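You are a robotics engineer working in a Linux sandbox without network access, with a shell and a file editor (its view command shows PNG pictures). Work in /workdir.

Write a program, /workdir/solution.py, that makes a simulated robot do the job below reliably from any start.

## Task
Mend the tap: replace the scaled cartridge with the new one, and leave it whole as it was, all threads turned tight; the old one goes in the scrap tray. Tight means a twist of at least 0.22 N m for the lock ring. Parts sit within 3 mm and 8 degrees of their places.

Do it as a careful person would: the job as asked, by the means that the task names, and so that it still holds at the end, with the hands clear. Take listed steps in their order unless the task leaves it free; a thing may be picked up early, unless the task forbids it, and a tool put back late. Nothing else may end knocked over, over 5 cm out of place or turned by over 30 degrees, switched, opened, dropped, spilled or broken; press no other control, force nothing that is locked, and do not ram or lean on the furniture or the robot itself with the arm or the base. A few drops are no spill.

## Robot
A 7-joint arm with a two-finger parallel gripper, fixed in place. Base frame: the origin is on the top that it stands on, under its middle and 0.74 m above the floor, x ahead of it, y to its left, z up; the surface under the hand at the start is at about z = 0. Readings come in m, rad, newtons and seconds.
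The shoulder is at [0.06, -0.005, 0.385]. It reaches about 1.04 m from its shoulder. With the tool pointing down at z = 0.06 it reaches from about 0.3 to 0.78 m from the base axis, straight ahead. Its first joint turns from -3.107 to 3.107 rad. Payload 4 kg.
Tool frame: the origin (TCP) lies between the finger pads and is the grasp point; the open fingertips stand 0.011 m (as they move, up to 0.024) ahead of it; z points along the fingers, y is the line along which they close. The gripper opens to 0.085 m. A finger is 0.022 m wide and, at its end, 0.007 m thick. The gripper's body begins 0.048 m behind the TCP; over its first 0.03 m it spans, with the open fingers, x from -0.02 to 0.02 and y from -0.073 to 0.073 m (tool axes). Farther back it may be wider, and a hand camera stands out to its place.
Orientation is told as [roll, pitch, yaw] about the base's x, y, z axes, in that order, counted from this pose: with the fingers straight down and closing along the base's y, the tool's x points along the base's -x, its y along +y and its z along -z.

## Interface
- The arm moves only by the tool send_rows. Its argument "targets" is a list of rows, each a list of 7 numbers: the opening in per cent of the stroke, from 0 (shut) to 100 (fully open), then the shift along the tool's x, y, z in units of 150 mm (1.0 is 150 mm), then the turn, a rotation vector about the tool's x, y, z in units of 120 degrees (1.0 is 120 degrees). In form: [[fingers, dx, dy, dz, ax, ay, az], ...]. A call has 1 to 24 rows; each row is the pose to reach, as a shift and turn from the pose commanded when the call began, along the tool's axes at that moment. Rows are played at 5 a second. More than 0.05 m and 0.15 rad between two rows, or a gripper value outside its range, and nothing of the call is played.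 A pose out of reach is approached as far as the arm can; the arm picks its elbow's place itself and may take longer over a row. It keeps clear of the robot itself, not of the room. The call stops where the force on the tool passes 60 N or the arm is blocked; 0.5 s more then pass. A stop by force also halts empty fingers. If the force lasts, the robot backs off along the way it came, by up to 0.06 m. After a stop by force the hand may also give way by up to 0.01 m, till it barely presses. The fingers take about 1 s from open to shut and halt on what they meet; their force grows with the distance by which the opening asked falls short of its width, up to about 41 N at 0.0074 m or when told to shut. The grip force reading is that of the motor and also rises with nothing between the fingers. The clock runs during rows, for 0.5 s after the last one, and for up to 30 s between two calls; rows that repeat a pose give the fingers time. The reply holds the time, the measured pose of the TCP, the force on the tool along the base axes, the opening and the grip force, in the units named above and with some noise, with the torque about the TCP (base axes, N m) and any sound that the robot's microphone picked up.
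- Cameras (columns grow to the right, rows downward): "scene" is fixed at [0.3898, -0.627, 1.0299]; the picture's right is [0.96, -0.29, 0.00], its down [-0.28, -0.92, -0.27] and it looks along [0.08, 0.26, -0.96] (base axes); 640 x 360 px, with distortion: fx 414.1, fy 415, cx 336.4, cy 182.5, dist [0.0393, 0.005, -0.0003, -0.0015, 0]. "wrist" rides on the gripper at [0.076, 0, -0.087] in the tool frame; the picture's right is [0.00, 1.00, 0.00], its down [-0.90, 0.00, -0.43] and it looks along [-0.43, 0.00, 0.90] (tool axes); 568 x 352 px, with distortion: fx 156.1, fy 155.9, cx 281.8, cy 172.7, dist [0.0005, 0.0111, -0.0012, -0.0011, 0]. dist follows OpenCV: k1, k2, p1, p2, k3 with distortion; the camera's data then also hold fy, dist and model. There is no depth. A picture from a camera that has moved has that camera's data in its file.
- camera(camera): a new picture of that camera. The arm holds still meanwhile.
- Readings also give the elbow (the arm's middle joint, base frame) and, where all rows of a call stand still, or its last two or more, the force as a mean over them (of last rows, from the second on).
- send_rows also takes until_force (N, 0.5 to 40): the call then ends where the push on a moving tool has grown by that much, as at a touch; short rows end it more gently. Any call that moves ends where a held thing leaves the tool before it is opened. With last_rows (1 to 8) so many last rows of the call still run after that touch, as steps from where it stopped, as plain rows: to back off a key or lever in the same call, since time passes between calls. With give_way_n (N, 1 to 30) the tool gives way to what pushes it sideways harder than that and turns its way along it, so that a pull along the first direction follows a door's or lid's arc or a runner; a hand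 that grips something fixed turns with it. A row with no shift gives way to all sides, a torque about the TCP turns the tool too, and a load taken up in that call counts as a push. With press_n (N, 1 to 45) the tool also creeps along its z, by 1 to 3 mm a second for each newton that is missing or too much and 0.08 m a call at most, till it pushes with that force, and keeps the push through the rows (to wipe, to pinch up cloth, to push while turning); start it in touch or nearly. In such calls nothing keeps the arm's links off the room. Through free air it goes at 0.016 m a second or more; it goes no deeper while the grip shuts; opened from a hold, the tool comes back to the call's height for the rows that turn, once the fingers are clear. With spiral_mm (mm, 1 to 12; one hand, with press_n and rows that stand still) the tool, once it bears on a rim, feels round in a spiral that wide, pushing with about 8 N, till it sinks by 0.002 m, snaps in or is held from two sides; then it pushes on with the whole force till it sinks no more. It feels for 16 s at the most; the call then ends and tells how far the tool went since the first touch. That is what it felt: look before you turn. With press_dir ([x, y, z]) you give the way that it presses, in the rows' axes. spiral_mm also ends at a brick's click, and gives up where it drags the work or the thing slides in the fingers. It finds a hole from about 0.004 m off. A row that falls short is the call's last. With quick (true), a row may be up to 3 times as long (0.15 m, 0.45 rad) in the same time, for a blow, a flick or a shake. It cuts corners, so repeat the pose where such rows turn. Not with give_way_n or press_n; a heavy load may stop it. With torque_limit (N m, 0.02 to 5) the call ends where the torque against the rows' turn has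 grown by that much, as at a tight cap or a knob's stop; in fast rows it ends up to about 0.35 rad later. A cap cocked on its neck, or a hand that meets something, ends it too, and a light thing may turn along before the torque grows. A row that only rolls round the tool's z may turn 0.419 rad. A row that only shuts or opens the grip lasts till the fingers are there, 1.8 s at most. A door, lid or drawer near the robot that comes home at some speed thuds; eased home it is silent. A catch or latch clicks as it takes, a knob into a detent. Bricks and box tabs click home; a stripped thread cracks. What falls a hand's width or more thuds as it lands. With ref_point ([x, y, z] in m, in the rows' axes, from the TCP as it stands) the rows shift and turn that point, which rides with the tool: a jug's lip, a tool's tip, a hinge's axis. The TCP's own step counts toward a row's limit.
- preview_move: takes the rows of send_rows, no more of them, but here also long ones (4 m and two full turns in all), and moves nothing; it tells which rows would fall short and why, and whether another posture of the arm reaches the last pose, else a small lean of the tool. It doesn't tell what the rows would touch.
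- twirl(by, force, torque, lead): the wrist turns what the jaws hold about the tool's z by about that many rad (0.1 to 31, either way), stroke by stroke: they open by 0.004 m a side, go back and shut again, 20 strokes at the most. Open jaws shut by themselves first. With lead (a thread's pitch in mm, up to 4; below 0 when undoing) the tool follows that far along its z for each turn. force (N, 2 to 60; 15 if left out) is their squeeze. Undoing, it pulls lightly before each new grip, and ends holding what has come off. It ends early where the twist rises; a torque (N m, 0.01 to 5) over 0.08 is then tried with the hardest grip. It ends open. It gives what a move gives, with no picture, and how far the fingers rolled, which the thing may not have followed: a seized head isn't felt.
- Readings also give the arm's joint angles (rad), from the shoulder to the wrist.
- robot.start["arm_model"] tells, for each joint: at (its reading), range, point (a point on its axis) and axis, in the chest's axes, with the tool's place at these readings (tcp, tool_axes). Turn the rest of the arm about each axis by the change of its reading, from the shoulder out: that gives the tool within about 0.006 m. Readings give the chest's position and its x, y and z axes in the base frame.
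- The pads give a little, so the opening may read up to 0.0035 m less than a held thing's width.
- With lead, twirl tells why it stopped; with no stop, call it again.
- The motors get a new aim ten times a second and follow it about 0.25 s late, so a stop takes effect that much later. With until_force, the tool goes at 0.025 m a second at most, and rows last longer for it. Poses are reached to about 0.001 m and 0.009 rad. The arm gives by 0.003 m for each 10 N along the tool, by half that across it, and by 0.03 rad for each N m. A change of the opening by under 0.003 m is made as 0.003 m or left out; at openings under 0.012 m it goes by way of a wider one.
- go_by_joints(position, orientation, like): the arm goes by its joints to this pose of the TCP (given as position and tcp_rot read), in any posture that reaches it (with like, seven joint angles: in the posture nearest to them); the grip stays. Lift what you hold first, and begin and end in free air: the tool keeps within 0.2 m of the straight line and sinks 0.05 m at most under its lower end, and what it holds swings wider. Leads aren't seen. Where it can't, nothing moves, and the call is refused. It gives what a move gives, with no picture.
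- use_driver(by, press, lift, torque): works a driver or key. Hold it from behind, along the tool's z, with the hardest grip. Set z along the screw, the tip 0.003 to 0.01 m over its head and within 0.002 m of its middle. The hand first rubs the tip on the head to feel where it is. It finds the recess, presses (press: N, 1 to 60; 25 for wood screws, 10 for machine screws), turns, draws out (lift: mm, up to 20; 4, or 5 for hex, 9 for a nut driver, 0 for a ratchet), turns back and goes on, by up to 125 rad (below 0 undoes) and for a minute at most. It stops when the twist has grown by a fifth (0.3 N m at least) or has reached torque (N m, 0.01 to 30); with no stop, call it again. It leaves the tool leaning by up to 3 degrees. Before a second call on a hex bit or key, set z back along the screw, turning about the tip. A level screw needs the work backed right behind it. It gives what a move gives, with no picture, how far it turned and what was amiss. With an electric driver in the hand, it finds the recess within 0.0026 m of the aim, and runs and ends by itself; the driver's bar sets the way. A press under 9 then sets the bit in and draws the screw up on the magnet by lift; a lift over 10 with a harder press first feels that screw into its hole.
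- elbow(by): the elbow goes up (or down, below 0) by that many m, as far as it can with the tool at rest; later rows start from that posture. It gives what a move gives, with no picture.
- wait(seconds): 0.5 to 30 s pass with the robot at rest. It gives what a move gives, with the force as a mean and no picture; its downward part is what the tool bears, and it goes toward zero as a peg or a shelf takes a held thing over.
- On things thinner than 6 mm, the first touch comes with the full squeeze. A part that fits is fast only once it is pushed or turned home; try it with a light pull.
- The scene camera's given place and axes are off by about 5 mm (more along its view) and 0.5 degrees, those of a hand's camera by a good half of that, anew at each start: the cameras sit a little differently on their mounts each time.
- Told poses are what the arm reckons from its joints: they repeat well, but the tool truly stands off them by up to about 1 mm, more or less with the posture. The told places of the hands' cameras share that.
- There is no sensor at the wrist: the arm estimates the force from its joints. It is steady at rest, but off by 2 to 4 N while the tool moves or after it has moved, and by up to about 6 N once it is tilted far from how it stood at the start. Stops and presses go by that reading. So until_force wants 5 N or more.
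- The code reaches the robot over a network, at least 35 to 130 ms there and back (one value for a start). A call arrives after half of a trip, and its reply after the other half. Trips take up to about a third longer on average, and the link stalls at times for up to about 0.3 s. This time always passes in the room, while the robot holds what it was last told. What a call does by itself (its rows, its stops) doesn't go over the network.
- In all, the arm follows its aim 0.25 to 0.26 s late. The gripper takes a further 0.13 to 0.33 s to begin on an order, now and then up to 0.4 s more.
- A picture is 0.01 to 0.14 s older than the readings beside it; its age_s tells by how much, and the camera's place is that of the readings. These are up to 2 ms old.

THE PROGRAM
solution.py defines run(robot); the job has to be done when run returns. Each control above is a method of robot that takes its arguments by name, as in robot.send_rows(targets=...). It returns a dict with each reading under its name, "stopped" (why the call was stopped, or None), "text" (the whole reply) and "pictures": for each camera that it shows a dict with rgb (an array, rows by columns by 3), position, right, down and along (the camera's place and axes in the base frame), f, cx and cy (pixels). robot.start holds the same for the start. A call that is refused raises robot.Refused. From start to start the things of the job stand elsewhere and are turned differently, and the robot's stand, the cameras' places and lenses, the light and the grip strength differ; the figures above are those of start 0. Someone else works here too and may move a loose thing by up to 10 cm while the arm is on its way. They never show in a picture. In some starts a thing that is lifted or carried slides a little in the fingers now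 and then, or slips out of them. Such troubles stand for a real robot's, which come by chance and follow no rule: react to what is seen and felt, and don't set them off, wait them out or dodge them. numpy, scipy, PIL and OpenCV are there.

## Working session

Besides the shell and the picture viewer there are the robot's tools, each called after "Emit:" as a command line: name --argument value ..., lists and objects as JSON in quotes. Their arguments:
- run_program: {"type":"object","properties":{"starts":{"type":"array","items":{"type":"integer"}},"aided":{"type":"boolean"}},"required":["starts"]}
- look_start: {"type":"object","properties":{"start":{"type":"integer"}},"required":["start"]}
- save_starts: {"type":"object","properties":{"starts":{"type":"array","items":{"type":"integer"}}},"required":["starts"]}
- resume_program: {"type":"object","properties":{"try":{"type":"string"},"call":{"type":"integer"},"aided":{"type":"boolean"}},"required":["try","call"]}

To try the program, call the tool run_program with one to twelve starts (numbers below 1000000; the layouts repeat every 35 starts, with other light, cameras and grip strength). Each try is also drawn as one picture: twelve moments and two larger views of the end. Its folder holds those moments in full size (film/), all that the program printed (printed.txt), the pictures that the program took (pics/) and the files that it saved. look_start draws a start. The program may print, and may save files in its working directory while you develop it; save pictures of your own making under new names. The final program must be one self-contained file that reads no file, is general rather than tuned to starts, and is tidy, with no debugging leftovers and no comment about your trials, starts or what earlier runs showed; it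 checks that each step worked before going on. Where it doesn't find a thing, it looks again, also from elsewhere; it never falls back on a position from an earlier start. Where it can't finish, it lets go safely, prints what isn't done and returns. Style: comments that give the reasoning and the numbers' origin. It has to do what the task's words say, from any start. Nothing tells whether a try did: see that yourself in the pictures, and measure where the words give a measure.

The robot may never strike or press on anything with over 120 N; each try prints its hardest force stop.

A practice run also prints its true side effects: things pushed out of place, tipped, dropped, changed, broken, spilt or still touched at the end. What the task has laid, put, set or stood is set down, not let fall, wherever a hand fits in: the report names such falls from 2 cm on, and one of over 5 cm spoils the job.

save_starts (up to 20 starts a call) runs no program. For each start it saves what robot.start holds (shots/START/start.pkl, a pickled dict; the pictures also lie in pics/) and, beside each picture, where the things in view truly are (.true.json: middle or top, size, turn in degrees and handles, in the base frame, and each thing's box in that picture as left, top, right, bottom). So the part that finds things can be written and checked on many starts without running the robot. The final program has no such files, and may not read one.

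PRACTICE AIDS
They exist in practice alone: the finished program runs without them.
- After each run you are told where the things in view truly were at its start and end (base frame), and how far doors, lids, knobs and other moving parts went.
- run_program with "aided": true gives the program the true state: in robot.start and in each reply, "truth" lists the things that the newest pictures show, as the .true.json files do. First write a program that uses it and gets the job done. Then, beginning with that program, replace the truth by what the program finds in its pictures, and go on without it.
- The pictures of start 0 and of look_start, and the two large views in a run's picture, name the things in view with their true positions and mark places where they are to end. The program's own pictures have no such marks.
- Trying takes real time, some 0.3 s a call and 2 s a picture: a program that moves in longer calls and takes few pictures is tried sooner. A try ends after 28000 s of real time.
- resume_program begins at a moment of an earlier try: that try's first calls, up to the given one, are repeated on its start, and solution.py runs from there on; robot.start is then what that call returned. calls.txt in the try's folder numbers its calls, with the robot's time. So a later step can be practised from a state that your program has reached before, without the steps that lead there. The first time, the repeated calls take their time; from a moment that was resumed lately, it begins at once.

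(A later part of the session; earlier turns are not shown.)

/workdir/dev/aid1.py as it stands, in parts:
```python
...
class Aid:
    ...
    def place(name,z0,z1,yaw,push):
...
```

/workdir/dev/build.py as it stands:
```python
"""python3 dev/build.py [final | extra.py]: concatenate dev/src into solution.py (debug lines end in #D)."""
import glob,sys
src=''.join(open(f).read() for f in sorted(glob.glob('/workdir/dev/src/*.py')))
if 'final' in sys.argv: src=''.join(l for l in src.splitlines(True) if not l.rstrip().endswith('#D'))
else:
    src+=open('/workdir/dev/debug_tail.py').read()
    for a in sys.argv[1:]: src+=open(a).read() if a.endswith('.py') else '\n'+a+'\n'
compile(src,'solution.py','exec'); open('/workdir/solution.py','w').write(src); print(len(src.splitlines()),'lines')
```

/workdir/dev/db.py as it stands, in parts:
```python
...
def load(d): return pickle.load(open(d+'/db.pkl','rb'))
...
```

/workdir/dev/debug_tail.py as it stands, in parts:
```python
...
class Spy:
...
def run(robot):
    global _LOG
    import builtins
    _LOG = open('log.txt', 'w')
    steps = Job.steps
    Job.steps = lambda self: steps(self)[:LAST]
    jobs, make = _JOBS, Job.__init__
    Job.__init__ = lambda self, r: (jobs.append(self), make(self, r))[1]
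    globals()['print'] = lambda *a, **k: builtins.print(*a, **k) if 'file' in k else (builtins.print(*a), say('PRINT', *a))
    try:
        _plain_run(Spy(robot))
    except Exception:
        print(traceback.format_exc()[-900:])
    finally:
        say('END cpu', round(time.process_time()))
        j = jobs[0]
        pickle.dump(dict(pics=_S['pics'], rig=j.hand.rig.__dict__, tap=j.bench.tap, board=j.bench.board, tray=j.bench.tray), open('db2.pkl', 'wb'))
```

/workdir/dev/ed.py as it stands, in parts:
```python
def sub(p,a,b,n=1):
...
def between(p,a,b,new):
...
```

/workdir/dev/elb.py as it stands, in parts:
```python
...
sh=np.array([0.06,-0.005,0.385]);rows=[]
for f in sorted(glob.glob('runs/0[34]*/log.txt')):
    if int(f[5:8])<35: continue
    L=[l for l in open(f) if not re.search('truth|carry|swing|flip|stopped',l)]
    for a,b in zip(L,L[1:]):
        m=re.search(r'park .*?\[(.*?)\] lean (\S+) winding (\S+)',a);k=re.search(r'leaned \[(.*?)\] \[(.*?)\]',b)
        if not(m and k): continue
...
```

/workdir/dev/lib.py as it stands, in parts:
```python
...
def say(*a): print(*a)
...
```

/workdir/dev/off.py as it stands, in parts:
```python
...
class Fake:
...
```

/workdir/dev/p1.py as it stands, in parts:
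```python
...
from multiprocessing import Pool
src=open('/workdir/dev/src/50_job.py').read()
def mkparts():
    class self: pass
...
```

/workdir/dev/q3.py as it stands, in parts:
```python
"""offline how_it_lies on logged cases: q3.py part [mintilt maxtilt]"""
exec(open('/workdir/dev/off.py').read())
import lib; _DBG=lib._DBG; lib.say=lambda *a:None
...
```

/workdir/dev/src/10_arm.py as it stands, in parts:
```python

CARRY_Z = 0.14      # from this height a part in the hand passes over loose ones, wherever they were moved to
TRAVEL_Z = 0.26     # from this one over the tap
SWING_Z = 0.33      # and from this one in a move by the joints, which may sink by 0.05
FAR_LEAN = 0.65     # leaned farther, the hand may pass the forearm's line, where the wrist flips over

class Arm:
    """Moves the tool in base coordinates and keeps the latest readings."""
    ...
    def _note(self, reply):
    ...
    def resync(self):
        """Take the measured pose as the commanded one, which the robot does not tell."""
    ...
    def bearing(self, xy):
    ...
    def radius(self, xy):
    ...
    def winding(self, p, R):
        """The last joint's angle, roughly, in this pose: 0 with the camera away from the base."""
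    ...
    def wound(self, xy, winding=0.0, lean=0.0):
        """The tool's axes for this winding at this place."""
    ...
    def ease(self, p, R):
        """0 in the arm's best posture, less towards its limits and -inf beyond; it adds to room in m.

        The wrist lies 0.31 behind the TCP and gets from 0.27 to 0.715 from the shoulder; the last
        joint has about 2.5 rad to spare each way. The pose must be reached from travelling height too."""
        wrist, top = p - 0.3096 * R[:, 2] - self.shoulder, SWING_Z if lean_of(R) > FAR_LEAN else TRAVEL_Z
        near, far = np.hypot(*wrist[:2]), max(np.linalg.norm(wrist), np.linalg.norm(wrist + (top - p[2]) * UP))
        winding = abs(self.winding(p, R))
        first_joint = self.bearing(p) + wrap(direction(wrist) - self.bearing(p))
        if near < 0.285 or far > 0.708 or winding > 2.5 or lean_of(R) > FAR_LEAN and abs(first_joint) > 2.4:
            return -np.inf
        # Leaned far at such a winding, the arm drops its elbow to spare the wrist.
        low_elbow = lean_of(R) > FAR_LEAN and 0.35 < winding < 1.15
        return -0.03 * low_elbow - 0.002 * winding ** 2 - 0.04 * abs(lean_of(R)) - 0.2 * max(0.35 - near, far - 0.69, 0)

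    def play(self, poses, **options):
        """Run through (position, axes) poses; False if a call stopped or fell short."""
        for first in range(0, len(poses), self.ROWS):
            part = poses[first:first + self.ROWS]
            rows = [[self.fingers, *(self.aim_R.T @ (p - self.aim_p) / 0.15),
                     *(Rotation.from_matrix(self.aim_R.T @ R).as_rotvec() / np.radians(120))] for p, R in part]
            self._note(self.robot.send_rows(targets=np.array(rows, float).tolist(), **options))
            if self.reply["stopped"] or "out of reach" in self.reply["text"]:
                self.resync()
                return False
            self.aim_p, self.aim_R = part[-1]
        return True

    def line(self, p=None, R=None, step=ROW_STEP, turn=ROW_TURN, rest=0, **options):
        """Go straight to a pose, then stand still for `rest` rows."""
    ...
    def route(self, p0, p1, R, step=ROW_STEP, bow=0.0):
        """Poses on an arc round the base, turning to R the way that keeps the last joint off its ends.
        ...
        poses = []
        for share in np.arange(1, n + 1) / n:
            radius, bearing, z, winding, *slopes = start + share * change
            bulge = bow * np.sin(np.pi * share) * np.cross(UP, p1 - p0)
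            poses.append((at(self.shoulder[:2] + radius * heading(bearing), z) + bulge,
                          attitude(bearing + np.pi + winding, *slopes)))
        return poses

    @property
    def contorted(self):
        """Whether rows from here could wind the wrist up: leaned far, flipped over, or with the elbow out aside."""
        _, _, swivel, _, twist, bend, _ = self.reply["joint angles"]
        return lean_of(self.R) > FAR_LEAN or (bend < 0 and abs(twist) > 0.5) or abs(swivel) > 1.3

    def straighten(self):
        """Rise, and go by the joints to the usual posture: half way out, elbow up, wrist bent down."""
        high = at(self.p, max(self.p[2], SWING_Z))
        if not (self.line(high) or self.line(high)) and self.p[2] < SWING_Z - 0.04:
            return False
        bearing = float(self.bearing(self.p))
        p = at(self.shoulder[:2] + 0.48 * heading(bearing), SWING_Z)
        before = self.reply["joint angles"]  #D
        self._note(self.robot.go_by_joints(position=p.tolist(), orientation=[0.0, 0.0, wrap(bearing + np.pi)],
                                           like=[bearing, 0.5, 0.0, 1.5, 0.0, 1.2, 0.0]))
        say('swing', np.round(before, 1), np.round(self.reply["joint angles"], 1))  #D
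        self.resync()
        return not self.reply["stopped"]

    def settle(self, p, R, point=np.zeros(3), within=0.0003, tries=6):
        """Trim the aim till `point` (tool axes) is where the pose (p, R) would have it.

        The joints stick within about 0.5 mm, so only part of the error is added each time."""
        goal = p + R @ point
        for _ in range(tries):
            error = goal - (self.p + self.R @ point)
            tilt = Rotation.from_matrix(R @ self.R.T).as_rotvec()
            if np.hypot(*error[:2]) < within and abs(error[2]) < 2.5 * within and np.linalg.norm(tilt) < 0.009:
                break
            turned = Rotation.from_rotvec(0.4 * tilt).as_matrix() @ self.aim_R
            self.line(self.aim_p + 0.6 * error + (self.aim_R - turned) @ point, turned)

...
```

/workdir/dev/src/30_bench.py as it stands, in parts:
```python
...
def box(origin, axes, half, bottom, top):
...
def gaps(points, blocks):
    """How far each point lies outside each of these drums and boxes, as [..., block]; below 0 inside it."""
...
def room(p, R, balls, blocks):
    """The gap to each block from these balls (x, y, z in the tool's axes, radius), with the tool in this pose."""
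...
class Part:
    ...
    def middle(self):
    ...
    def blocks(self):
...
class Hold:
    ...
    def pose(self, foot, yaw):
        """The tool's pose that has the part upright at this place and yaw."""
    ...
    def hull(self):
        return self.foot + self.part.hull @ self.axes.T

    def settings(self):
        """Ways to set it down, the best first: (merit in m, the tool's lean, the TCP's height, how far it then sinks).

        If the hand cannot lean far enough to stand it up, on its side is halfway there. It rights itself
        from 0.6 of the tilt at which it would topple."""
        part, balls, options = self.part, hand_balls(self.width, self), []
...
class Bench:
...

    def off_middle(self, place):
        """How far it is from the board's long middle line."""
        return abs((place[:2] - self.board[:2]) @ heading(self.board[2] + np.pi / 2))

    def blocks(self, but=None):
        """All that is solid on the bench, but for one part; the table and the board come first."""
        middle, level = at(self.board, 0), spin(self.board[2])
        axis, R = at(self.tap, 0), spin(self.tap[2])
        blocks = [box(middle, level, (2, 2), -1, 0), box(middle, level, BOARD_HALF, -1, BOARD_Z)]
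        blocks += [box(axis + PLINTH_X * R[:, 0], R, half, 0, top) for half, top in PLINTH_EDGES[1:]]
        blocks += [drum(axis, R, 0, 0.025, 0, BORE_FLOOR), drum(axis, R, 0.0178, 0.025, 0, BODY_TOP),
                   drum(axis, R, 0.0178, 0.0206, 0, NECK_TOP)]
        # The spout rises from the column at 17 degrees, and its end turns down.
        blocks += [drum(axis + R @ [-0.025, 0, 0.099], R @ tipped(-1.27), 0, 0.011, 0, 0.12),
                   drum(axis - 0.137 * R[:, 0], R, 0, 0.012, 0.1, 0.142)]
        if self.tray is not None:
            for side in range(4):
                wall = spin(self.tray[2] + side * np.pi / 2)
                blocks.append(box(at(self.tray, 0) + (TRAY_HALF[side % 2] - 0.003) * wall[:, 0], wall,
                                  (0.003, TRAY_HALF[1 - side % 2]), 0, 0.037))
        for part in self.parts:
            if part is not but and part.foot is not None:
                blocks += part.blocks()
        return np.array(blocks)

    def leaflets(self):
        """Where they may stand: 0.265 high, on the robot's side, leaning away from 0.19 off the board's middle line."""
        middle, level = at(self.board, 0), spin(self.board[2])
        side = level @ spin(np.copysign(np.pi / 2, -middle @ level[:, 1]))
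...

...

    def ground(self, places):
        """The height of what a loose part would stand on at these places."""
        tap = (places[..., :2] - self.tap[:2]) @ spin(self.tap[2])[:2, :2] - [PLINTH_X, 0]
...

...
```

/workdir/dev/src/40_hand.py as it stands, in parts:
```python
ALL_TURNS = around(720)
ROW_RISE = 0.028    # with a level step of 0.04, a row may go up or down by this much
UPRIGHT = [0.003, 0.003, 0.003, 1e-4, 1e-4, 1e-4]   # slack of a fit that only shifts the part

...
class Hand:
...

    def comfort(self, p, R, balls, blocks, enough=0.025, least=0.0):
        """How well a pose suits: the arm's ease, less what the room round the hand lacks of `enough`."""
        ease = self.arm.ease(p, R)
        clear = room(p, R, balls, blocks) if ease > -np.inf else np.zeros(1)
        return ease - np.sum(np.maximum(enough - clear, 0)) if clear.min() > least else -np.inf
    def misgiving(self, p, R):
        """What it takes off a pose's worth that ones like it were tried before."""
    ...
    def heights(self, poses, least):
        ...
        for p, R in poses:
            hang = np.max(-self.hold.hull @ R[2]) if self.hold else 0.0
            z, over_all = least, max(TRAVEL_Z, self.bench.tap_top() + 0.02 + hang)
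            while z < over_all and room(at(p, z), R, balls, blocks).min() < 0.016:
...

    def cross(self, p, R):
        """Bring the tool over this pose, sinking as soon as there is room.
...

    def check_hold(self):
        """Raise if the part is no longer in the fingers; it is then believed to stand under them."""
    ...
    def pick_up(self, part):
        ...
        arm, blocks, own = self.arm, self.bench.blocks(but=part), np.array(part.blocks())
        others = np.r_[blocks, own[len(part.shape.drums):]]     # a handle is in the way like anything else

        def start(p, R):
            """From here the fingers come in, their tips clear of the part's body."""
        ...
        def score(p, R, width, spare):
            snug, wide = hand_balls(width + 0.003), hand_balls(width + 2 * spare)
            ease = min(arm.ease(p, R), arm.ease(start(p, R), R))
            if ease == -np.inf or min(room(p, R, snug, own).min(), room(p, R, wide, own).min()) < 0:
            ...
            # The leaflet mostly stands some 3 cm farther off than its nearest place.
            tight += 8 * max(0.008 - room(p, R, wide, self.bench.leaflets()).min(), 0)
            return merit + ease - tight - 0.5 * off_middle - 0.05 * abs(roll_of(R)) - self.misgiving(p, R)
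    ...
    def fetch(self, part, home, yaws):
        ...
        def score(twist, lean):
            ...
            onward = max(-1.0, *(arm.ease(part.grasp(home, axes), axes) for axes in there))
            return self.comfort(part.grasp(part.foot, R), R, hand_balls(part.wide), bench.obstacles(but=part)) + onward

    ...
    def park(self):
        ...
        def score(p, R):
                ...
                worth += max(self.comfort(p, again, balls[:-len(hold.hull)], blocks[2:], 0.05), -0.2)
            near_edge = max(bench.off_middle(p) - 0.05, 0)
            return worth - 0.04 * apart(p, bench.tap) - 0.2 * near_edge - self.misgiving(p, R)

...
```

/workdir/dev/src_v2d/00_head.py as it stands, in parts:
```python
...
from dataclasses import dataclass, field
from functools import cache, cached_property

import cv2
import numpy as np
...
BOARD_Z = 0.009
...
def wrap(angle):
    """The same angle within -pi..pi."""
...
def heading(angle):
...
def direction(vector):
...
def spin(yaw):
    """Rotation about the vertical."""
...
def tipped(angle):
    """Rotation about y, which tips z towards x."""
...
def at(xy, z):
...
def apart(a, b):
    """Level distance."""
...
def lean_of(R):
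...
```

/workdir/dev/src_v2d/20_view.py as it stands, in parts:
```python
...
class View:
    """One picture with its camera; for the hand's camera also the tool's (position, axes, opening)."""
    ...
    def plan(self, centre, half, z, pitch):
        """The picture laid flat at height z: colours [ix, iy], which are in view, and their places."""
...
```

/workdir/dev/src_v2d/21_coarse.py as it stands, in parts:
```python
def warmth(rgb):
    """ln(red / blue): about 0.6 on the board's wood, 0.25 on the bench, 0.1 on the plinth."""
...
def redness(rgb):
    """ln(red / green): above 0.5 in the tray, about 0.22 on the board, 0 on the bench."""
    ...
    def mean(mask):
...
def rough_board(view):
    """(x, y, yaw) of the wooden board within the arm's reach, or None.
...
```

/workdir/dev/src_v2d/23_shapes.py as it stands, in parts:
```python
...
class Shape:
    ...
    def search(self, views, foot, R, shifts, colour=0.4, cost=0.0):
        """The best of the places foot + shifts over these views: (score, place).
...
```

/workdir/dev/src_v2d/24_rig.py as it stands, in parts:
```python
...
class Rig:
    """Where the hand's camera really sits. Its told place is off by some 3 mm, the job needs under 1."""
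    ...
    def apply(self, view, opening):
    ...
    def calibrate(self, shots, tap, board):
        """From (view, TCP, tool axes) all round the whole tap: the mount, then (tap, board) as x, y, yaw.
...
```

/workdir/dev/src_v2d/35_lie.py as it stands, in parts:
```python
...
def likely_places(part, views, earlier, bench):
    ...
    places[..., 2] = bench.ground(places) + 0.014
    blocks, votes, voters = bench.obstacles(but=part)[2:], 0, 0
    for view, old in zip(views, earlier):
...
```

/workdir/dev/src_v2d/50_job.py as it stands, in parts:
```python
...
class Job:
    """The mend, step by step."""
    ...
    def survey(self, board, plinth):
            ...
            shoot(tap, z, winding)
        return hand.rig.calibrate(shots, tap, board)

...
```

```bash
cd /workdir && python3 - <<'EOF'
exec(open('dev/ed.py').read())
between('40_hand.py','    def cross(self, p, R):','    def check_hold(self):','''    def low_road(self, p, R, least):
        """The poses to carry a part by: of several bowed ways, the one from which a fall would do least harm.

        From high up, or off the sloping spout, it could bounce off the bench, which ends 0.05 behind the board."""
        arm = self.arm

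        def harm(bow):
            if any(arm.ease(at(point, least), axes) == -np.inf for point, axes in ways[bow]):
                return np.inf
            astray = np.mean([self.bench.astray(point) for point, _ in ways[bow]])
            return np.mean(self.heights(ways[bow], least)) + 0.5 * astray + 0.01 * abs(bow)

        bows = (0.0, -0.1, 0.1, -0.2, 0.2, -0.3, 0.3)
        ways = {bow: arm.route(arm.p, at(p, arm.p[2]), R, arm.ROW_STEP / 2, bow) for bow in bows}
        return ways[min(bows, key=harm)]

    def cross(self, p, R):
        """Bring the tool over this pose. It sinks as soon as there is room; with a part it also rises late."""
        arm = self.arm
        if self.hold:
            least = min(max(p[2], arm.p[2]), OVER_LOOSE + max(self.hold.hang(arm.R), self.hold.hang(R)))
            poses = self.low_road(p, R, least)
            heights = self.heights(poses, least)
            heights[-1] = max(heights[-1], p[2])
        else:
            poses = arm.route(arm.p, at(p, arm.p[2]), R)
            heights = np.maximum.accumulate(self.heights(poses, max(p[2], min(arm.p[2], CRUISE_Z)))[::-1])[::-1]
        heights = ndimage.maximum_filter1d(heights, 3)      # the arm cuts corners between rows
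        if heights[0] > arm.p[2] + 0.002 and not arm.line(at(arm.p, heights[0])):
            return False
        rows = [(arm.aim_p, arm.aim_R)]
        for (point, axes), z in zip(poses, heights):        # beside a level step of 0.04, a row has 0.028 left
            last = rows[-1][0]
            rows += [(q, axes) for q in np.linspace(last, at(point, z), 2 + int(abs(z - last[2]) / 0.028))[1:]]
        if self.hold and len(poses) > 4: say('carry', self.hold.part.name, [np.round([(q[:2] - self.bench.tap[:2]) @ heading(self.bench.tap[2]) * 100, (q[:2] - self.bench.board[:2]) @ self.bench.inward * 100, q[2] * 100]).astype(int).tolist() for q, _ in rows[::2]])  #D
        return arm.play(rows[1:])

''')
sub('40_hand.py','''ROW_RISE = 0.028    # with a level step of 0.04, a row may go up or down by this much
''','')
sub('40_hand.py','''            hang = np.max(-self.hold.hull @ R[2]) if self.hold else 0.0
''','''            hang = self.hold.hang(R) if self.hold else 0.0
''')
sub('40_hand.py','''            near_edge = max(bench.off_middle(p) - 0.05, 0)
            return worth - 0.04 * apart(p, bench.tap) - 0.2 * near_edge - self.misgiving(p, R)''','''            return worth - 0.04 * apart(p, bench.tap) - 0.3 * bench.astray(p) - self.misgiving(p, R)''')
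sub('10_arm.py','''CARRY_Z = 0.14      # from this height a part in the hand passes over loose ones, wherever they were moved to
TRAVEL_Z = 0.26     # from this one over the tap''','''OVER_LOOSE = 0.087  # at this height a part in the hand passes over loose ones, wherever they were moved to
CRUISE_Z = 0.14     # with the TCP at this one the empty hand does
TRAVEL_Z = 0.26     # from this one it passes over the tap''')
between('30_bench.py','    def off_middle(self, place):','    def blocks(self, but=None):\n        """All','''    @property
    def inward(self):
        """Across the board, towards the robot's side."""
        across = heading(self.board[2] + np.pi / 2)
        return -np.sign(self.board[:2] @ across) * across

    def astray(self, place):
        """How far it is off the strip of the board that is farthest from the bench's edge and the leaflet."""
        return max(abs((place[:2] - self.board[:2]) @ self.inward - 0.02) - 0.05, 0)

''')
between('30_bench.py','    def leaflets(self):','    def ground(self','''    def leaflet(self, foot=0.19):
        """Where it may stand: 0.265 high, leaning away from a foot that is 0.19 to 0.26 in from the board's middle."""
        axes = spin(direction(self.inward)) @ tipped(0.29)
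        return box(at(self.board[:2] + (foot + 0.105) * self.inward, 0), axes, (0.1, 0.45), -0.1, 0.25)[None]

    def obstacles(self, but=None, leaflet=0.19):
        return np.r_[self.blocks(but), self.leaflet(leaflet)]

''')
sub('40_hand.py','self.bench.leaflets()','self.bench.leaflet()')
sub('35_lie.py','bench.obstacles(but=part)[2:]','bench.obstacles(part, leaflet=0.25)[2:]')
sub('35_lie.py','bench.obstacles(but=part)','bench.obstacles(part, leaflet=0.25)')
sub('30_bench.py','''        return self.foot + self.part.hull @ self.axes.T

''','''        return self.foot + self.part.hull @ self.axes.T

    def hang(self, R):
        """How far it reaches below the TCP, with these tool axes."""
        return np.max(-self.hull @ R[2])

''')
# forearm
sub('10_arm.py','''    def play(self, poses, **options):''','''    def forearm(self, p, R):
        """Points along the forearm, 0.32 long. Leaned far, the elbow swings out level, 0.42 from the shoulder."""
        wrist = p - WRIST * R[:, 2]
        reach, flat = self.radius(wrist), np.sqrt(max(0.32 ** 2 - (0.34 - wrist[2]) ** 2, 0))
        out = np.arccos(np.clip((0.42 ** 2 + reach ** 2 - flat ** 2) / (2 * 0.42 * reach), -1, 1))
        elbow = self.shoulder[:2] + 0.42 * heading(self.bearing(wrist) - np.copysign(out, self.winding(p, R)))
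        return np.linspace(wrist, at(elbow, 0.34), 8)

    def play(self, poses, **options):''')
sub('10_arm.py','''The wrist lies 0.31 behind the TCP and gets from 0.27 to 0.715 from the shoulder; the last
        joint has about 2.5 rad to spare each way. The pose must be reached from travelling height too."""
        wrist, top = p - 0.3096 * R[:, 2]''','''The wrist gets from 0.27 to 0.715 from the shoulder; the last joint has about 2.5 rad to
        spare each way. The pose must be reached from travelling height too."""
        wrist, top = p - WRIST * R[:, 2]''')
sub('10_arm.py','''FAR_LEAN = 0.65 ''','''WRIST = 0.3096      # the wrist's middle lies this far behind the TCP
FAR_LEAN = 0.65 ''')
EOF
cat > dev/elb2.py <<'EOF'
exec(open('/workdir/dev/off.py').read())
import glob,re
rows=[]
for f in sorted(glob.glob('runs/0[34]*/log.txt')):
    if int(f[5:8])<35: continue
    L=[l for l in open(f) if not re.search('truth|carry|swing|flip',l)];j=None
    for i,a in enumerate(L):
        m=re.search(r'park .*?\[(.*?)\] lean (\S+) winding (\S+)',a)
        if not m or float(m.group(2))<.65: continue
        if j is None:
            d=pickle.load(open(f.replace('log.txt','db2.pkl'),'rb'));j=Job(Fake());b=j.bench;b.tap,b.board,b.tray=d['tap'],d['board'],d['tray']
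            j.shroud.foot=at(b.tap,.1447);j.old.foot=at(b.tap,.1225)
        p=np.array(m.group(1).split(),float);w=float(m.group(3));R=j.arm.wound(p,w,float(m.group(2)))
        g=gaps(j.arm.forearm(p,R),b.obstacles()).min(0)
        rows.append((round(g[-1],3),round(g[2:-1].min(),3),w,'BLOCKED' if 'blocked' in L[i+1]+L[i+2] else '',f[5:17]))
for r in sorted(rows,key=lambda r:min(r[:2]))[:24]: print(*r)
print(len(rows))
EOF
cat dev/off.py | head -20; cat dev/lib.py | head; OMP_NUM_THREADS=1 python3 dev/elb2.py
```

```text
"""offline Job from a debug run"""
import sys; sys.path.insert(0,'/workdir/dev')
from lib import *
for f in sorted(glob.glob('/workdir/dev/src/[45]*.py')): exec(compile(open(f).read(),f,'exec'))
class Fake:
    start=pickle.load(open('/workdir/shots/0/start.pkl','rb')); Refused=RuntimeError
def job_of(d,gone=(),only=None):
    V,D=load2(d,only); j=Job(Fake()); b=j.bench; b.tap,b.board,b.tray=D['tap'],D['board'],D['tray']
    for p in (j.lever,j.shroud,j.ring,j.old): p.foot,p.axes=at(b.tap,p.seat),spin(b.tap[2])
    for n in gone: getattr(j,n).foot,getattr(j,n).on_tap=None,False
    return j,V
def show(V,I,shape,foot,R,sc=3,half=60): return [draw(V[i],shape,foot,R,sc,half)[...,::-1] for i in I]
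import glob,sys
sys.path.insert(0,'/workdir/dev')
from db import *
for f in sorted(glob.glob('/workdir/dev/src/[0-3]*.py')): exec(compile(open(f).read(),f,'exec'))
np.set_printoptions(precision=3,suppress=True,linewidth=170)
RUNS=['/workdir/runs/021_start0']+sorted(glob.glob('/workdir/runs/022_start*'),key=lambda s:int(s.split('start')[1]))
def truth(P): return {t['name']+('' if 'centre' in t else '_top'):t for t in P['truth']}
SH={'tap lever':LEVER,'dome shroud':SHROUD,'lock ring':RING,'cartridge':CARTRIDGE}
HT={'tap lever':.029,'dome shroud':.0263,'lock ring':.015,'cartridge':.068,'scaled cartridge':.068}
def tpose(P,name):
-0.0 0.136 -0.99 BLOCKED 045_start355
-0.0 0.136 -0.99 BLOCKED 045_start355
-0.0 0.136 -0.99 BLOCKED 045_start355
0.015 0.104 -0.98 BLOCKED 045_start355
0.015 0.104 -0.98 BLOCKED 045_start355
0.015 0.104 -0.98  045_start355
0.015 0.104 -0.98 BLOCKED 045_start355
0.015 0.104 -0.98 BLOCKED 045_start355
0.015 0.104 -0.98 BLOCKED 045_start355
0.015 0.104 -0.98 BLOCKED 045_start355
0.015 0.104 -0.98 BLOCKED 045_start355
0.015 0.104 -0.98 BLOCKED 045_start355
0.015 0.104 -0.98 BLOCKED 045_start355
0.015 0.104 -0.98 BLOCKED 045_start355
0.022 0.144 -0.8  037_start325
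0.128 0.026 -1.75  045_start355
0.137 0.039 -1.73 BLOCKED 037_start323
0.133 0.053 0.33  037_start329
0.125 0.054 -1.82  037_start323
0.12 0.062 -1.56  044_start349
0.118 0.063 -1.59  045_start356
0.145 0.079 -1.51  037_start323
0.145 0.079 -1.52  045_start358
0.146 0.079 -1.52  045_start358
72
```

```bash
cd /workdir && python3 - <<'EOF'
exec(open('dev/ed.py').read())
sub('40_hand.py','''    def comfort(self, p, R, balls, blocks, enough=0.025, least=0.0):
        """How well a pose suits: the arm's ease, less what the room round the hand lacks of `enough`."""
        ease = self.arm.ease(p, R)
''','''    def ease(self, p, R, blocks):
        """The arm's ease in a pose, unless its forearm, of radius 0.05, would lie on one of the blocks."""
        fouls = lean_of(R) > FAR_LEAN and gaps(self.arm.forearm(p, R), blocks).min() < 0.05
        return -np.inf if fouls else self.arm.ease(p, R)

    def comfort(self, p, R, balls, blocks, enough=0.025, least=0.0):
        """How well a pose suits: the arm's ease, less what the room round the hand lacks of `enough`."""
        ease = self.ease(p, R, blocks)
''')
sub('40_hand.py','''            ease = min(arm.ease(p, R), arm.ease(start(p, R), R))''','''            ease = min(self.ease(p, R, obstacles), arm.ease(start(p, R), R))''')
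sub('40_hand.py','''        others = np.r_[blocks, own[len(part.shape.drums):]]     # a handle is in the way like anything else
''','''        others = np.r_[blocks, own[len(part.shape.drums):]]     # a handle is in the way like anything else
        obstacles = self.bench.obstacles(but=part)
''')
sub('40_hand.py','room(p, R, wide, self.bench.leaflet())','room(p, R, wide, obstacles[-1:])')
between('10_arm.py','        bearing = float(self.bearing(self.p))','    def settle(','''        here = self.bearing(self.p)
        before = self.reply["joint angles"]  #D
        # The swing is refused where the tool would stray or sink on the way, so several ends are tried.
        for radius, z, aside in product((0.48, 0.38, 0.6), (SWING_Z, 0.45), (0.0, -0.4, 0.4)):
            bearing = float(here + aside)
            p = at(self.shoulder[:2] + radius * heading(bearing), z)
            try:
                self._note(self.robot.go_by_joints(position=p.tolist(), orientation=[0.0, 0.0, wrap(bearing + np.pi)],
                                                   like=[bearing, 0.5, 0.0, 1.5, 0.0, 1.2, 0.0]))
            except self.robot.Refused:
                continue
            say('swing', radius, z, aside, np.round(before, 1), np.round(self.reply["joint angles"], 1))  #D
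            self.resync()
            return not self.reply["stopped"]
        say('no swing', before)  #D
        return True     # then rows have to do it

''')
sub('00_head.py','from functools import cache, cached_property\n','from functools import cache, cached_property\nfrom itertools import product\n')
EOF
cat > dev/bmed.py <<'EOF'
exec(open('/workdir/dev/off.py').read())
import time
for f in sorted(glob.glob('runs/04[45]*/db2.pkl')):
    d=pickle.load(open(f,'rb'));T={}
    for P in d['pics'][:25]:
        for t in P['truth'] or []: T.setdefault(t['name'],t)
    B=T.get('mixer tap kit board')
    if not B: continue
    y=np.radians(B['yaw']);c=np.array(B['centre'][:2]);out=[];t0=time.process_time()
    for P in d['pics'][:6]:
        P=dict(P);P['rgb']=cv2.imdecode(P['rgb'],1);b=rough_board(View(P))
        out.append(None if b is None else round((b[:2]-c)@heading(y)*1000))
    print(f[5:17],out,round(time.process_time()-t0,1))
EOF
OMP_NUM_THREADS=1 python3 dev/bmed.py; grep -n "1432\.\|143[0-9]\.[0-9]" runs/045_start356/calls.txt | head -8
```

```text
044_start340 [11, 6, -6, 6, -11, 11] 3.3
044_start341 [-4, 1, 3, -4, -2, -4] 3.2
044_start342 [6, 9, -8, 3, -3, 93] 3.2
044_start343 [-4, 6, 6, 11, -6, -11] 3.2
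044_start344 [-5, -5, -3, -10, -3, -10] 3.2
044_start345 [10, 10, 3, 3, -14, 16] 3.2
044_start346 [-2, -4, -4, 0, 5, -4] 3.2
044_start347 [2, -4, -3, -4, -3, 2] 3.2
044_start348 [4, -1, -6, -1, -47, 6] 3.2
044_start349 [2, -1, 2, 2, 2, -6] 3.3
045_start350 [3, 3, 1, 1, -7, 3] 3.2
045_start351 [-3, 1, -199, 1, -3, 4] 3.3
045_start352 [4, 4, -9, 4, -9, 8] 3.2
045_start353 [5, 6, -3, 1, -8, 8] 3.3
045_start354 [8, 6, -2, 5, -6, 6] 3.4
045_start355 [0, 1, 1, 0, -5, 0] 3.3
045_start356 [5, 4, -7, 1, -5, 7] 3.3
045_start357 [8, 1, 1, 8, -1, 8] 3.2
045_start358 [2, 2, 0, 4, 0, 5] 3.3
045_start359 [-203, 4, -3, 7, -37, -5] 3.3
848:848 1432.5 s send_rows
849:849 1435.0 s send_rows
850:850 1436.5 s send_rows
851:851 1438.0 s send_rows
852:852 1439.6 s send_rows
```

```bash
cd /workdir && python3 - <<'EOF'
exec(open('dev/ed.py').read())
sub('50_job.py','''        return hand.rig.calibrate(shots, tap, board)''','''        # Where the fingers hide an end of the board, one view may put it far off along its length.
        boards = [seen for seen in (rough_board(view) for view, _, _ in shots) if seen is not None]
        return hand.rig.calibrate(shots, tap, np.r_[np.median([board, *boards], 0)[:2], board[2]])''')
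EOF
sed -i "s/b=rough_board(View(P))/rig=Rig.__new__(Rig);rig.__dict__.update(d['rig']);b=rough_board(rig.apply(View(P),P['opening']))/" dev/bmed.py; OMP_NUM_THREADS=1 python3 dev/bmed.py
cat > dev/x_sw.py <<'EOF'
def run(robot):
    global _LOG
    _LOG=open('log.txt','w')
    a=Arm(Spy(robot)); print(a.reply['joint angles'], a.contorted); print(a.straighten(), a.reply['joint angles'], a.p); print(open('log.txt').read())
EOF
python3 dev/build.py dev/x_sw.py
```

```text
044_start340 [-1, -1, 1, -1, 138, None] 3.7
044_start341 [1, 1, 3, -2, -12, None] 3.5
044_start342 [2, -148, 2, 2, 263, -40] 3.5
044_start343 [-4, -4, -1, None, None, -1] 3.2
044_start344 [-5, -10, -3, -5, -3, None] 3.5
044_start345 [-1, -166, -1, -1, 230, -1] 3.5
044_start346 [-2, -68, -2, -2, -7, -2] 3.5
044_start347 [-4, -142, 1, -3, 8, None] 3.2
044_start348 [-1, -3, -1, -6, -71, -1] 3.4
044_start349 [-1, -147, -1, -1, None, -122] 3.2
045_start350 [1, -14, 1, 3, 135, -4] 3.4
045_start351 [-101, -149, 1, 1, 245, -108] 3.4
045_start352 [1, -183, 1, 1, 210, -213] 3.4
045_start353 [-6, -209, 1, -6, -23, -1] 3.5
045_start354 [-1, 3, 1, 1, -6, None] 3.3
045_start355 [-6, -246, -4, -6, 130, 1] 3.5
045_start356 [-1, 1, 0, 0, -7, -34] 3.5
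045_start357 [-1, 1, 1, 1, -9, -60] 3.5
045_start358 [4, -159, 4, 4, 234, 2] 3.5
045_start359 [0, 0, -2, None, None, -2] 3.1
2170 lines
```

Emit:
resume_program --try "runs/045_start356" --call 848

```text
start 356: the program ran to its end; ended at 1442 s after 2 calls; force stops 0; side effects: none; picture: runs/046_start356/film.png
truly, at the start (base frame, m): mixer tap middle [0.054, -0.48, 0.083], turned -48.0 degrees; cartridge middle [0.105, -0.676, 0.043], turned 116.0 degrees; dome shroud middle [0.074, -0.502, 0.158], turned -48.0 degrees; tap lever middle [0.053, -0.478, 0.188], turned -48.0 degrees; scrap tray top [0.296, -0.701, 0.013], turned -43.0 degrees; mixer tap leaflet middle [0.336, -0.325, 0.133], turned -34.0 degrees
truly, at the end (base frame, m): mixer tap middle [0.054, -0.48, 0.083], turned -48.0 degrees; cartridge middle [0.073, -0.503, 0.157], turned -48.0 degrees; lock ring middle [0.074, -0.502, 0.155], turned 58.0 degrees; dome shroud middle [-0.254, -0.197, 0.021], turned -121.0 degrees; tap lever middle [-0.141, -0.423, 0.024], turned -72.0 degrees; scaled cartridge middle [0.291, -0.699, 0.047], turned -45.0 degrees; scrap tray top [0.296, -0.701, 0.013], turned -43.0 degrees
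[-2.819, 0.833, 0.175, 2.325, 1.419, -0.766, -0.012] True
True [-2.428, 0.464, 0.035, 1.503, -0.014, 1.171, 0.012] [-0.3099 -0.3056  0.33  ]
0 #0   wrist flip True [-2.604, 0.194, 0.403, 2.155, 2.231, -0.962, -1.068]
1434 #0   wrist flip False [-2.428, 0.464, 0.035, 1.503, -0.014, 1.171, 0.012]
1442 #0 swing 0.48 0.33 0.0 [-2.6  0.2  0.4  2.2  2.2 -1.  -1.1] [-2.4  0.5  0.   1.5 -0.   1.2  0. ]
```

```bash
cd /workdir && python3 - <<'EOF'
exec(open('dev/ed.py').read())
between('21_coarse.py','def rough_board(view):','        near = np.linalg.norm(places - centre','''def rough_board(*views):
    """(x, y, yaw) of the wooden board within the arm's reach, or None.

    The board stands some 0.3 above the bench in this field, other things by 0.15 at most."""
    centre, yaws = np.zeros(2), np.radians(np.arange(0, 180, 5))
    for half, pitch, within in ((1.3, 0.012, 0.85), (0.55, 0.005, 0.05)):
        total = count = 0
        for view in views:
            rgb, seen, places = view.plan(centre, half, BOARD_Z, pitch)
            total, count = total + seen * np.clip(redness(rgb) + 0.5 * warmth(rgb), 0, 0.7), count + seen
        field, seen = total / np.maximum(count, 1), count > 0
''')
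between('50_job.py','        # Where the fingers hide an end','    def find_others','''        # In one view the fingers may hide an end of the board, which leaves its place open; not so in all of them.
        whole = rough_board(*(view for view, _, _ in shots))
        return hand.rig.calibrate(shots, tap, board if whole is None else whole)

''')
EOF
cat > dev/bmed.py <<'EOF'
exec(open('/workdir/dev/off.py').read())
out=[]
for f in sorted(glob.glob('runs/0[34]*/db2.pkl')):
    d=pickle.load(open(f,'rb'));T={}
    for P in d['pics'][:25]:
        for t in P['truth'] or []: T.setdefault(t['name'],t)
    B=T.get('mixer tap kit board')
    if not B: continue
    y=np.radians(B['yaw']);c=np.array(B['centre'][:2]);V=[]
    for P in [P for P in d['pics'] if P['cam']=='wrist'][:6]:
        P=dict(P);P['rgb']=cv2.imdecode(P['rgb'],1);rig=Rig.__new__(Rig);rig.__dict__.update(d['rig']);rig.mount=np.zeros(6);V.append(rig.apply(View(P),P['opening']))
    b=rough_board(*V)
    out.append((999 if b is None else round(apart(b,c)*1000),0 if b is None else round(np.degrees(wrap(2*(b[2]-y))/2),1),f[5:17]))
print(len(out),sorted(out)[::-1][:8],sorted(out,key=lambda o:-abs(o[1]))[:3])
EOF
OMP_NUM_THREADS=1 python3 dev/bmed.py; sed -i 's/a=Arm(Spy(robot));/a=Arm(Spy(robot)); a.fingers=0.0;/' dev/x_sw.py; python3 dev/build.py dev/x_sw.py
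```

```text
95 [(9, np.float64(-1.0), '035_start305'), (8, np.float64(0.0), '032_start7/d'), (8, np.float64(0.0), '030_start7/d'), (7, np.float64(0.0), '045_start355'), (7, np.float64(0.0), '037_start326'), (6, np.float64(-1.0), '044_start340'), (5, np.float64(1.0), '045_start359'), (5, np.float64(0.0), '038_start334')] [(4, np.float64(1.0), '030_start14/'), (4, np.float64(-1.0), '030_start15/'), (5, np.float64(-1.0), '030_start17/')]
2173 lines
```

Emit:
resume_program --try "runs/045_start356" --call 848

```text
start 356: the program ran to its end; ended at 1436 s after 19 calls; force stops 0; side effects: mixer dome is still touched; picture: runs/047_start356/film.png
truly, at the start (base frame, m): mixer tap middle [0.054, -0.48, 0.083], turned -48.0 degrees; cartridge middle [0.105, -0.676, 0.043], turned 116.0 degrees; dome shroud middle [0.074, -0.502, 0.158], turned -48.0 degrees; tap lever middle [0.053, -0.478, 0.188], turned -48.0 degrees; scrap tray top [0.296, -0.701, 0.013], turned -43.0 degrees; mixer tap leaflet middle [0.336, -0.325, 0.133], turned -34.0 degrees
truly, at the end (base frame, m): mixer tap middle [0.054, -0.48, 0.083], turned -48.0 degrees; cartridge middle [0.073, -0.503, 0.157], turned -48.0 degrees; lock ring middle [0.074, -0.502, 0.155], turned 58.0 degrees; dome shroud middle [-0.235, -0.25, 0.321], turned -178.0 degrees; tap lever middle [-0.141, -0.423, 0.024], turned -72.0 degrees; scaled cartridge middle [0.291, -0.699, 0.047], turned -45.0 degrees; scrap tray top [0.296, -0.701, 0.013], turned -43.0 degrees
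[-2.819, 0.833, 0.175, 2.325, 1.419, -0.766, -0.012] True
True [-2.608, 0.197, 0.403, 2.155, 2.229, -0.965, -1.063] [-0.2351 -0.2428  0.3302]
0 #0   wrist flip True [-2.608, 0.197, 0.403, 2.155, 2.229, -0.965, -1.063]
1434 #0 no swing [-2.608, 0.197, 0.403, 2.155, 2.229, -0.965, -1.063]
```

```bash
cd /workdir && python3 - <<'EOF'
p='dev/debug_tail.py';s=open(p).read()
s=s.replace("(builtins.print(*a), say('PRINT', *a))","(a[0].startswith(('Not done', 'The tap', 'Traceback')) and builtins.print(a[0][:60] if a[0][0] != 'T' or 'tap' in a[0][:8] else a[0]), say('PRINT', *a))")
s=s.replace("print(traceback.format_exc()[-900:])","print('Traceback ' + traceback.format_exc()[-900:])")
open(p,'w').write(s)
EOF
python3 dev/build.py "DROPS=5" "EARLY=0.0" "RATE={'lev':0.6,'shr':0.4,'loc':0.15,'sca':0.2,'new':0.3}" "SALT=5"
```

```text
2177 lines
```

Emit:
run_program --starts '[350,351,353,355,356,357,358,360,361,362]' --aided true

```text
start 350: the program ran to its end; ended at 1308 s after 745 calls; force stops 0; side effects: mixer cartridge on the floor; picture: runs/048_start350/film.png
truly, at the start (base frame, m): mixer tap middle [0.324, -0.374, 0.083], turned 15.0 degrees; cartridge middle [0.612, -0.478, 0.043], turned 104.0 degrees; dome shroud middle [0.353, -0.366, 0.158], turned 15.0 degrees; tap lever middle [0.322, -0.374, 0.188], turned 15.0 degrees; scrap tray top [0.652, -0.35, 0.013], turned 172.0 degrees
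truly, at the end (base frame, m): mixer tap middle [0.324, -0.374, 0.083], turned 15.0 degrees; cartridge middle [0.327, -0.536, -0.721], turned 169.0 degrees; lock ring middle [0.057, -0.361, 0.017], turned 62.0 degrees; dome shroud middle [0.517, -0.319, 0.022], turned 46.0 degrees; tap lever middle [0.13, -0.45, 0.024], turned 102.0 degrees; scaled cartridge middle [0.648, -0.348, 0.047], turned 29.0 degrees; scrap tray top [0.652, -0.35, 0.013], turned 172.0 degrees; mixer tap kit board middle [0.417, -0.372, 0.005], turned 2.0 degrees; mixer tap leaflet middle [0.515, -0.005, 0.133], turned -9.0 degrees
Not done: put the new cartridge in; screw the lock ring tigh

start 351: the program ran to its end; ended at 2118 s after 1283 calls; force stops 0; side effects: mixer dome on the floor; picture: runs/048_start351/film.png
truly, at the start (base frame, m): mixer tap middle [0.048, -0.509, 0.083], turned -57.0 degrees; cartridge middle [0.116, -0.725, 0.043], turned 143.0 degrees; dome shroud middle [0.064, -0.534, 0.158], turned -57.0 degrees; tap lever middle [0.047, -0.507, 0.188], turned -57.0 degrees; scrap tray top [0.204, -0.664, 0.013], turned -40.0 degrees
truly, at the end (base frame, m): mixer tap middle [0.048, -0.509, 0.083], turned -57.0 degrees; cartridge middle [0.116, -0.725, 0.043], turned 143.0 degrees; lock ring middle [0.064, -0.534, 0.155], turned -57.0 degrees; tap lever middle [-0.11, -0.328, 0.024], turned -136.0 degrees; scaled cartridge middle [0.063, -0.535, 0.157], turned -57.0 degrees; scrap tray top [0.204, -0.664, 0.013], turned -40.0 degrees; scrap tray middle [0.204, -0.664, 0.023], turned -40.0 degrees; mixer tap kit board middle [0.035, -0.492, 0.005], turned -46.0 degrees
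Not done: take the shroud off; take the lock ring off; put t

start 353: the program ran to its end; ended at 892 s after 574 calls; force stops 0; side effects: none; picture: runs/048_start353/film.png
truly, at the start (base frame, m): mixer tap middle [-0.009, -0.493, 0.083], turned -53.0 degrees; cartridge middle [0.146, -0.63, 0.043], turned 35.0 degrees; dome shroud middle [0.009, -0.518, 0.158], turned -53.0 degrees; tap lever middle [-0.01, -0.492, 0.188], turned -53.0 degrees; scrap tray top [0.242, -0.736, 0.013], turned -44.0 degrees; mixer tap leaflet middle [0.177, -0.3, 0.133], turned -42.0 degrees; mixer tap kit board middle [-0.001, -0.527, 0.005], turned -44.0 degrees
truly, at the end (base frame, m): mixer tap middle [-0.009, -0.494, 0.083], turned -53.0 degrees; dome shroud middle [0.009, -0.518, 0.158], turned 167.0 degrees; tap lever middle [-0.011, -0.492, 0.188], turned -53.0 degrees; scaled cartridge middle [0.243, -0.739, 0.047], turned -43.0 degrees; scrap tray top [0.242, -0.736, 0.013], turned -44.0 degrees; mixer tap kit board middle [-0.001, -0.527, 0.005], turned -44.0 degrees; mixer tap leaflet middle [0.177, -0.3, 0.133], turned -42.0 degrees; scrap tray middle [0.242, -0.736, 0.023], turned -44.0 degrees
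The tap is mended, and the scaled cartridge stands in the tr

start 355: the program ran to its end; ended at 3823 s after 2195 calls; force stops 0; side effects: none; picture: runs/048_start355/film.png
truly, at the start (base frame, m): mixer tap middle [0.085, -0.479, 0.083], turned -53.0 degrees; cartridge middle [0.123, -0.683, 0.043], turned -79.0 degrees; dome shroud middle [0.103, -0.504, 0.158], turned -53.0 degrees; tap lever middle [0.084, -0.478, 0.188], turned -53.0 degrees; scrap tray top [0.315, -0.618, 0.013], turned 21.0 degrees
truly, at the end (base frame, m): mixer tap middle [0.085, -0.479, 0.083], turned -53.0 degrees; dome shroud middle [0.103, -0.503, 0.158], turned 82.0 degrees; tap lever middle [0.084, -0.477, 0.188], turned -54.0 degrees; scaled cartridge middle [0.319, -0.617, 0.047], turned -30.0 degrees; scrap tray top [0.315, -0.618, 0.013], turned 21.0 degrees; mixer tap kit board middle [0.155, -0.522, 0.005], turned -45.0 degrees; scrap tray middle [0.315, -0.618, 0.023], turned 21.0 degrees; mixer tap leaflet middle [0.351, -0.296, 0.133], turned -38.0 degrees
The tap is mended, and the scaled cartridge stands in the tr

start 356: the program ran to its end; ended at 1503 s after 901 calls; force stops 0; side effects: none; picture: runs/048_start356/film.png
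truly, at the start (base frame, m): mixer tap middle [0.054, -0.48, 0.083], turned -48.0 degrees; cartridge middle [0.105, -0.676, 0.043], turned 116.0 degrees; dome shroud middle [0.074, -0.502, 0.158], turned -48.0 degrees; tap lever middle [0.053, -0.478, 0.188], turned -48.0 degrees; scrap tray top [0.296, -0.701, 0.013], turned -43.0 degrees; mixer tap leaflet middle [0.336, -0.325, 0.133], turned -34.0 degrees
truly, at the end (base frame, m): mixer tap middle [0.054, -0.48, 0.083], turned -48.0 degrees; dome shroud middle [0.074, -0.502, 0.158], turned -26.0 degrees; tap lever middle [0.053, -0.478, 0.188], turned -48.0 degrees; scaled cartridge middle [0.291, -0.7, 0.047], turned -44.0 degrees; scrap tray top [0.296, -0.701, 0.013], turned -43.0 degrees; mixer tap kit board middle [0.047, -0.498, 0.005], turned -43.0 degrees; mixer tap leaflet middle [0.336, -0.325, 0.133], turned -34.0 degrees; scrap tray middle [0.296, -0.701, 0.023], turned -43.0 degrees
The tap is mended, and the scaled cartridge stands in the tr

start 357: the program ran to its end; ended at 1491 s after 859 calls; force stops 0; side effects: none; picture: runs/048_start357/film.png
truly, at the start (base frame, m): mixer tap middle [0.521, -0.047, 0.083], turned 37.0 degrees; cartridge middle [0.678, 0.034, 0.043], turned -150.0 degrees; dome shroud middle [0.545, -0.029, 0.158], turned 37.0 degrees; tap lever middle [0.519, -0.048, 0.188], turned 37.0 degrees; scrap tray top [0.765, 0.257, 0.013], turned 45.0 degrees
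truly, at the end (base frame, m): mixer tap middle [0.521, -0.047, 0.083], turned 37.0 degrees; dome shroud middle [0.545, -0.029, 0.158], turned 82.0 degrees; tap lever middle [0.52, -0.049, 0.188], turned 37.0 degrees; scaled cartridge middle [0.763, 0.257, 0.047], turned 45.0 degrees; scrap tray top [0.766, 0.258, 0.013], turned 45.0 degrees; mixer tap kit board middle [0.553, 0.017, 0.005], turned 45.0 degrees
The tap is mended, and the scaled cartridge stands in the tr

start 358: the program ran to its end; ended at 3108 s after 1691 calls; force stops 0; side effects: mixer worn on the floor; picture: runs/048_start358/film.png
truly, at the start (base frame, m): mixer tap middle [0.063, -0.475, 0.083], turned -37.0 degrees; cartridge middle [0.196, -0.618, 0.043], turned -25.0 degrees; dome shroud middle [0.087, -0.493, 0.158], turned -37.0 degrees; tap lever middle [0.061, -0.474, 0.188], turned -37.0 degrees; scrap tray top [0.13, -0.742, 0.013], turned 30.0 degrees; mixer tap leaflet middle [0.289, -0.266, 0.133], turned -33.0 degrees
truly, at the end (base frame, m): mixer tap middle [0.063, -0.475, 0.083], turned -37.0 degrees; cartridge middle [0.196, -0.618, 0.043], turned -25.0 degrees; lock ring middle [0.284, -0.617, 0.017], turned 88.0 degrees; dome shroud middle [-0.227, -0.241, 0.022], turned -44.0 degrees; tap lever middle [-0.104, -0.296, 0.024], turned -133.0 degrees; scrap tray top [0.13, -0.742, 0.013], turned 30.0 degrees; mixer tap leaflet middle [0.289, -0.266, 0.133], turned -33.0 degrees; mixer tap kit board middle [0.045, -0.485, 0.005], turned -45.0 degrees; scrap tray middle [0.13, -0.742, 0.023], turned 30.0 degrees
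Not done: put the scaled cartridge in the tray; put the new

start 360: the program ran to its end; ended at 2051 s after 1195 calls; force stops 0; side effects: none; picture: runs/048_start360/film.png
truly, at the start (base frame, m): mixer tap middle [0.003, -0.463, 0.083], turned -35.0 degrees; cartridge middle [0.102, -0.614, 0.043], turned -35.0 degrees; dome shroud middle [0.027, -0.481, 0.158], turned -35.0 degrees; tap lever middle [0.001, -0.462, 0.188], turned -35.0 degrees; scrap tray top [0.289, -0.733, 0.013], turned -47.0 degrees; mixer tap leaflet middle [0.364, -0.319, 0.133], turned -55.0 degrees
truly, at the end (base frame, m): mixer tap middle [0.003, -0.464, 0.083], turned -35.0 degrees; dome shroud middle [0.027, -0.481, 0.158], turned 141.0 degrees; tap lever middle [0.001, -0.462, 0.188], turned -35.0 degrees; scaled cartridge middle [0.287, -0.735, 0.047], turned -79.0 degrees; scrap tray top [0.289, -0.733, 0.013], turned -47.0 degrees; mixer tap kit board middle [0.055, -0.514, 0.005], turned -47.0 degrees; mixer tap leaflet middle [0.364, -0.319, 0.133], turned -55.0 degrees
The tap is mended, and the scaled cartridge stands in the tr

start 361: the program ran to its end; ended at 1411 s after 851 calls; force stops 0; side effects: none; picture: runs/048_start361/film.png
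truly, at the start (base frame, m): mixer tap middle [0.174, -0.338, 0.083], turned -11.0 degrees; cartridge middle [0.404, -0.394, 0.043], turned 126.0 degrees; dome shroud middle [0.204, -0.344, 0.158], turned -11.0 degrees; tap lever middle [0.172, -0.338, 0.188], turned -11.0 degrees; scrap tray top [0.582, -0.294, 0.013], turned 1.0 degrees; mixer tap kit board middle [0.263, -0.32, 0.005], turned 1.0 degrees
truly, at the end (base frame, m): mixer tap middle [0.174, -0.339, 0.083], turned -11.0 degrees; dome shroud middle [0.204, -0.344, 0.158], turned -53.0 degrees; tap lever middle [0.172, -0.339, 0.188], turned -10.0 degrees; scaled cartridge middle [0.587, -0.292, 0.047], turned 28.0 degrees; scrap tray top [0.582, -0.294, 0.013], turned 1.0 degrees; mixer tap kit board middle [0.263, -0.32, 0.005], turned 1.0 degrees; mixer tap leaflet middle [0.363, -0.007, 0.133], turned -12.0 degrees
The tap is mended, and the scaled cartridge stands in the tr

start 362: the program ran to its end; ended at 1517 s after 930 calls; force stops 0; side effects: none; picture: runs/048_start362/film.png
truly, at the start (base frame, m): mixer tap middle [0.006, -0.524, 0.083], turned -55.0 degrees; cartridge middle [0.152, -0.643, 0.043], turned -158.0 degrees; dome shroud middle [0.023, -0.549, 0.158], turned -55.0 degrees; tap lever middle [0.005, -0.522, 0.188], turned -55.0 degrees; scrap tray top [0.082, -0.765, 0.013], turned 136.0 degrees
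truly, at the end (base frame, m): mixer tap middle [0.006, -0.524, 0.083], turned -55.0 degrees; dome shroud middle [0.023, -0.549, 0.158], turned -31.0 degrees; tap lever middle [0.005, -0.523, 0.188], turned -55.0 degrees; scaled cartridge middle [0.079, -0.768, 0.047], turned -59.0 degrees; scrap tray top [0.082, -0.765, 0.013], turned 136.0 degrees; mixer tap kit board middle [0.0, -0.542, 0.005], turned -46.0 degrees; scrap tray middle [0.082, -0.765, 0.023], turned 136.0 degrees; mixer tap leaflet middle [0.329, -0.389, 0.133], turned -28.0 degrees
The tap is mended, and the scaled cartridge stands in the tr
```

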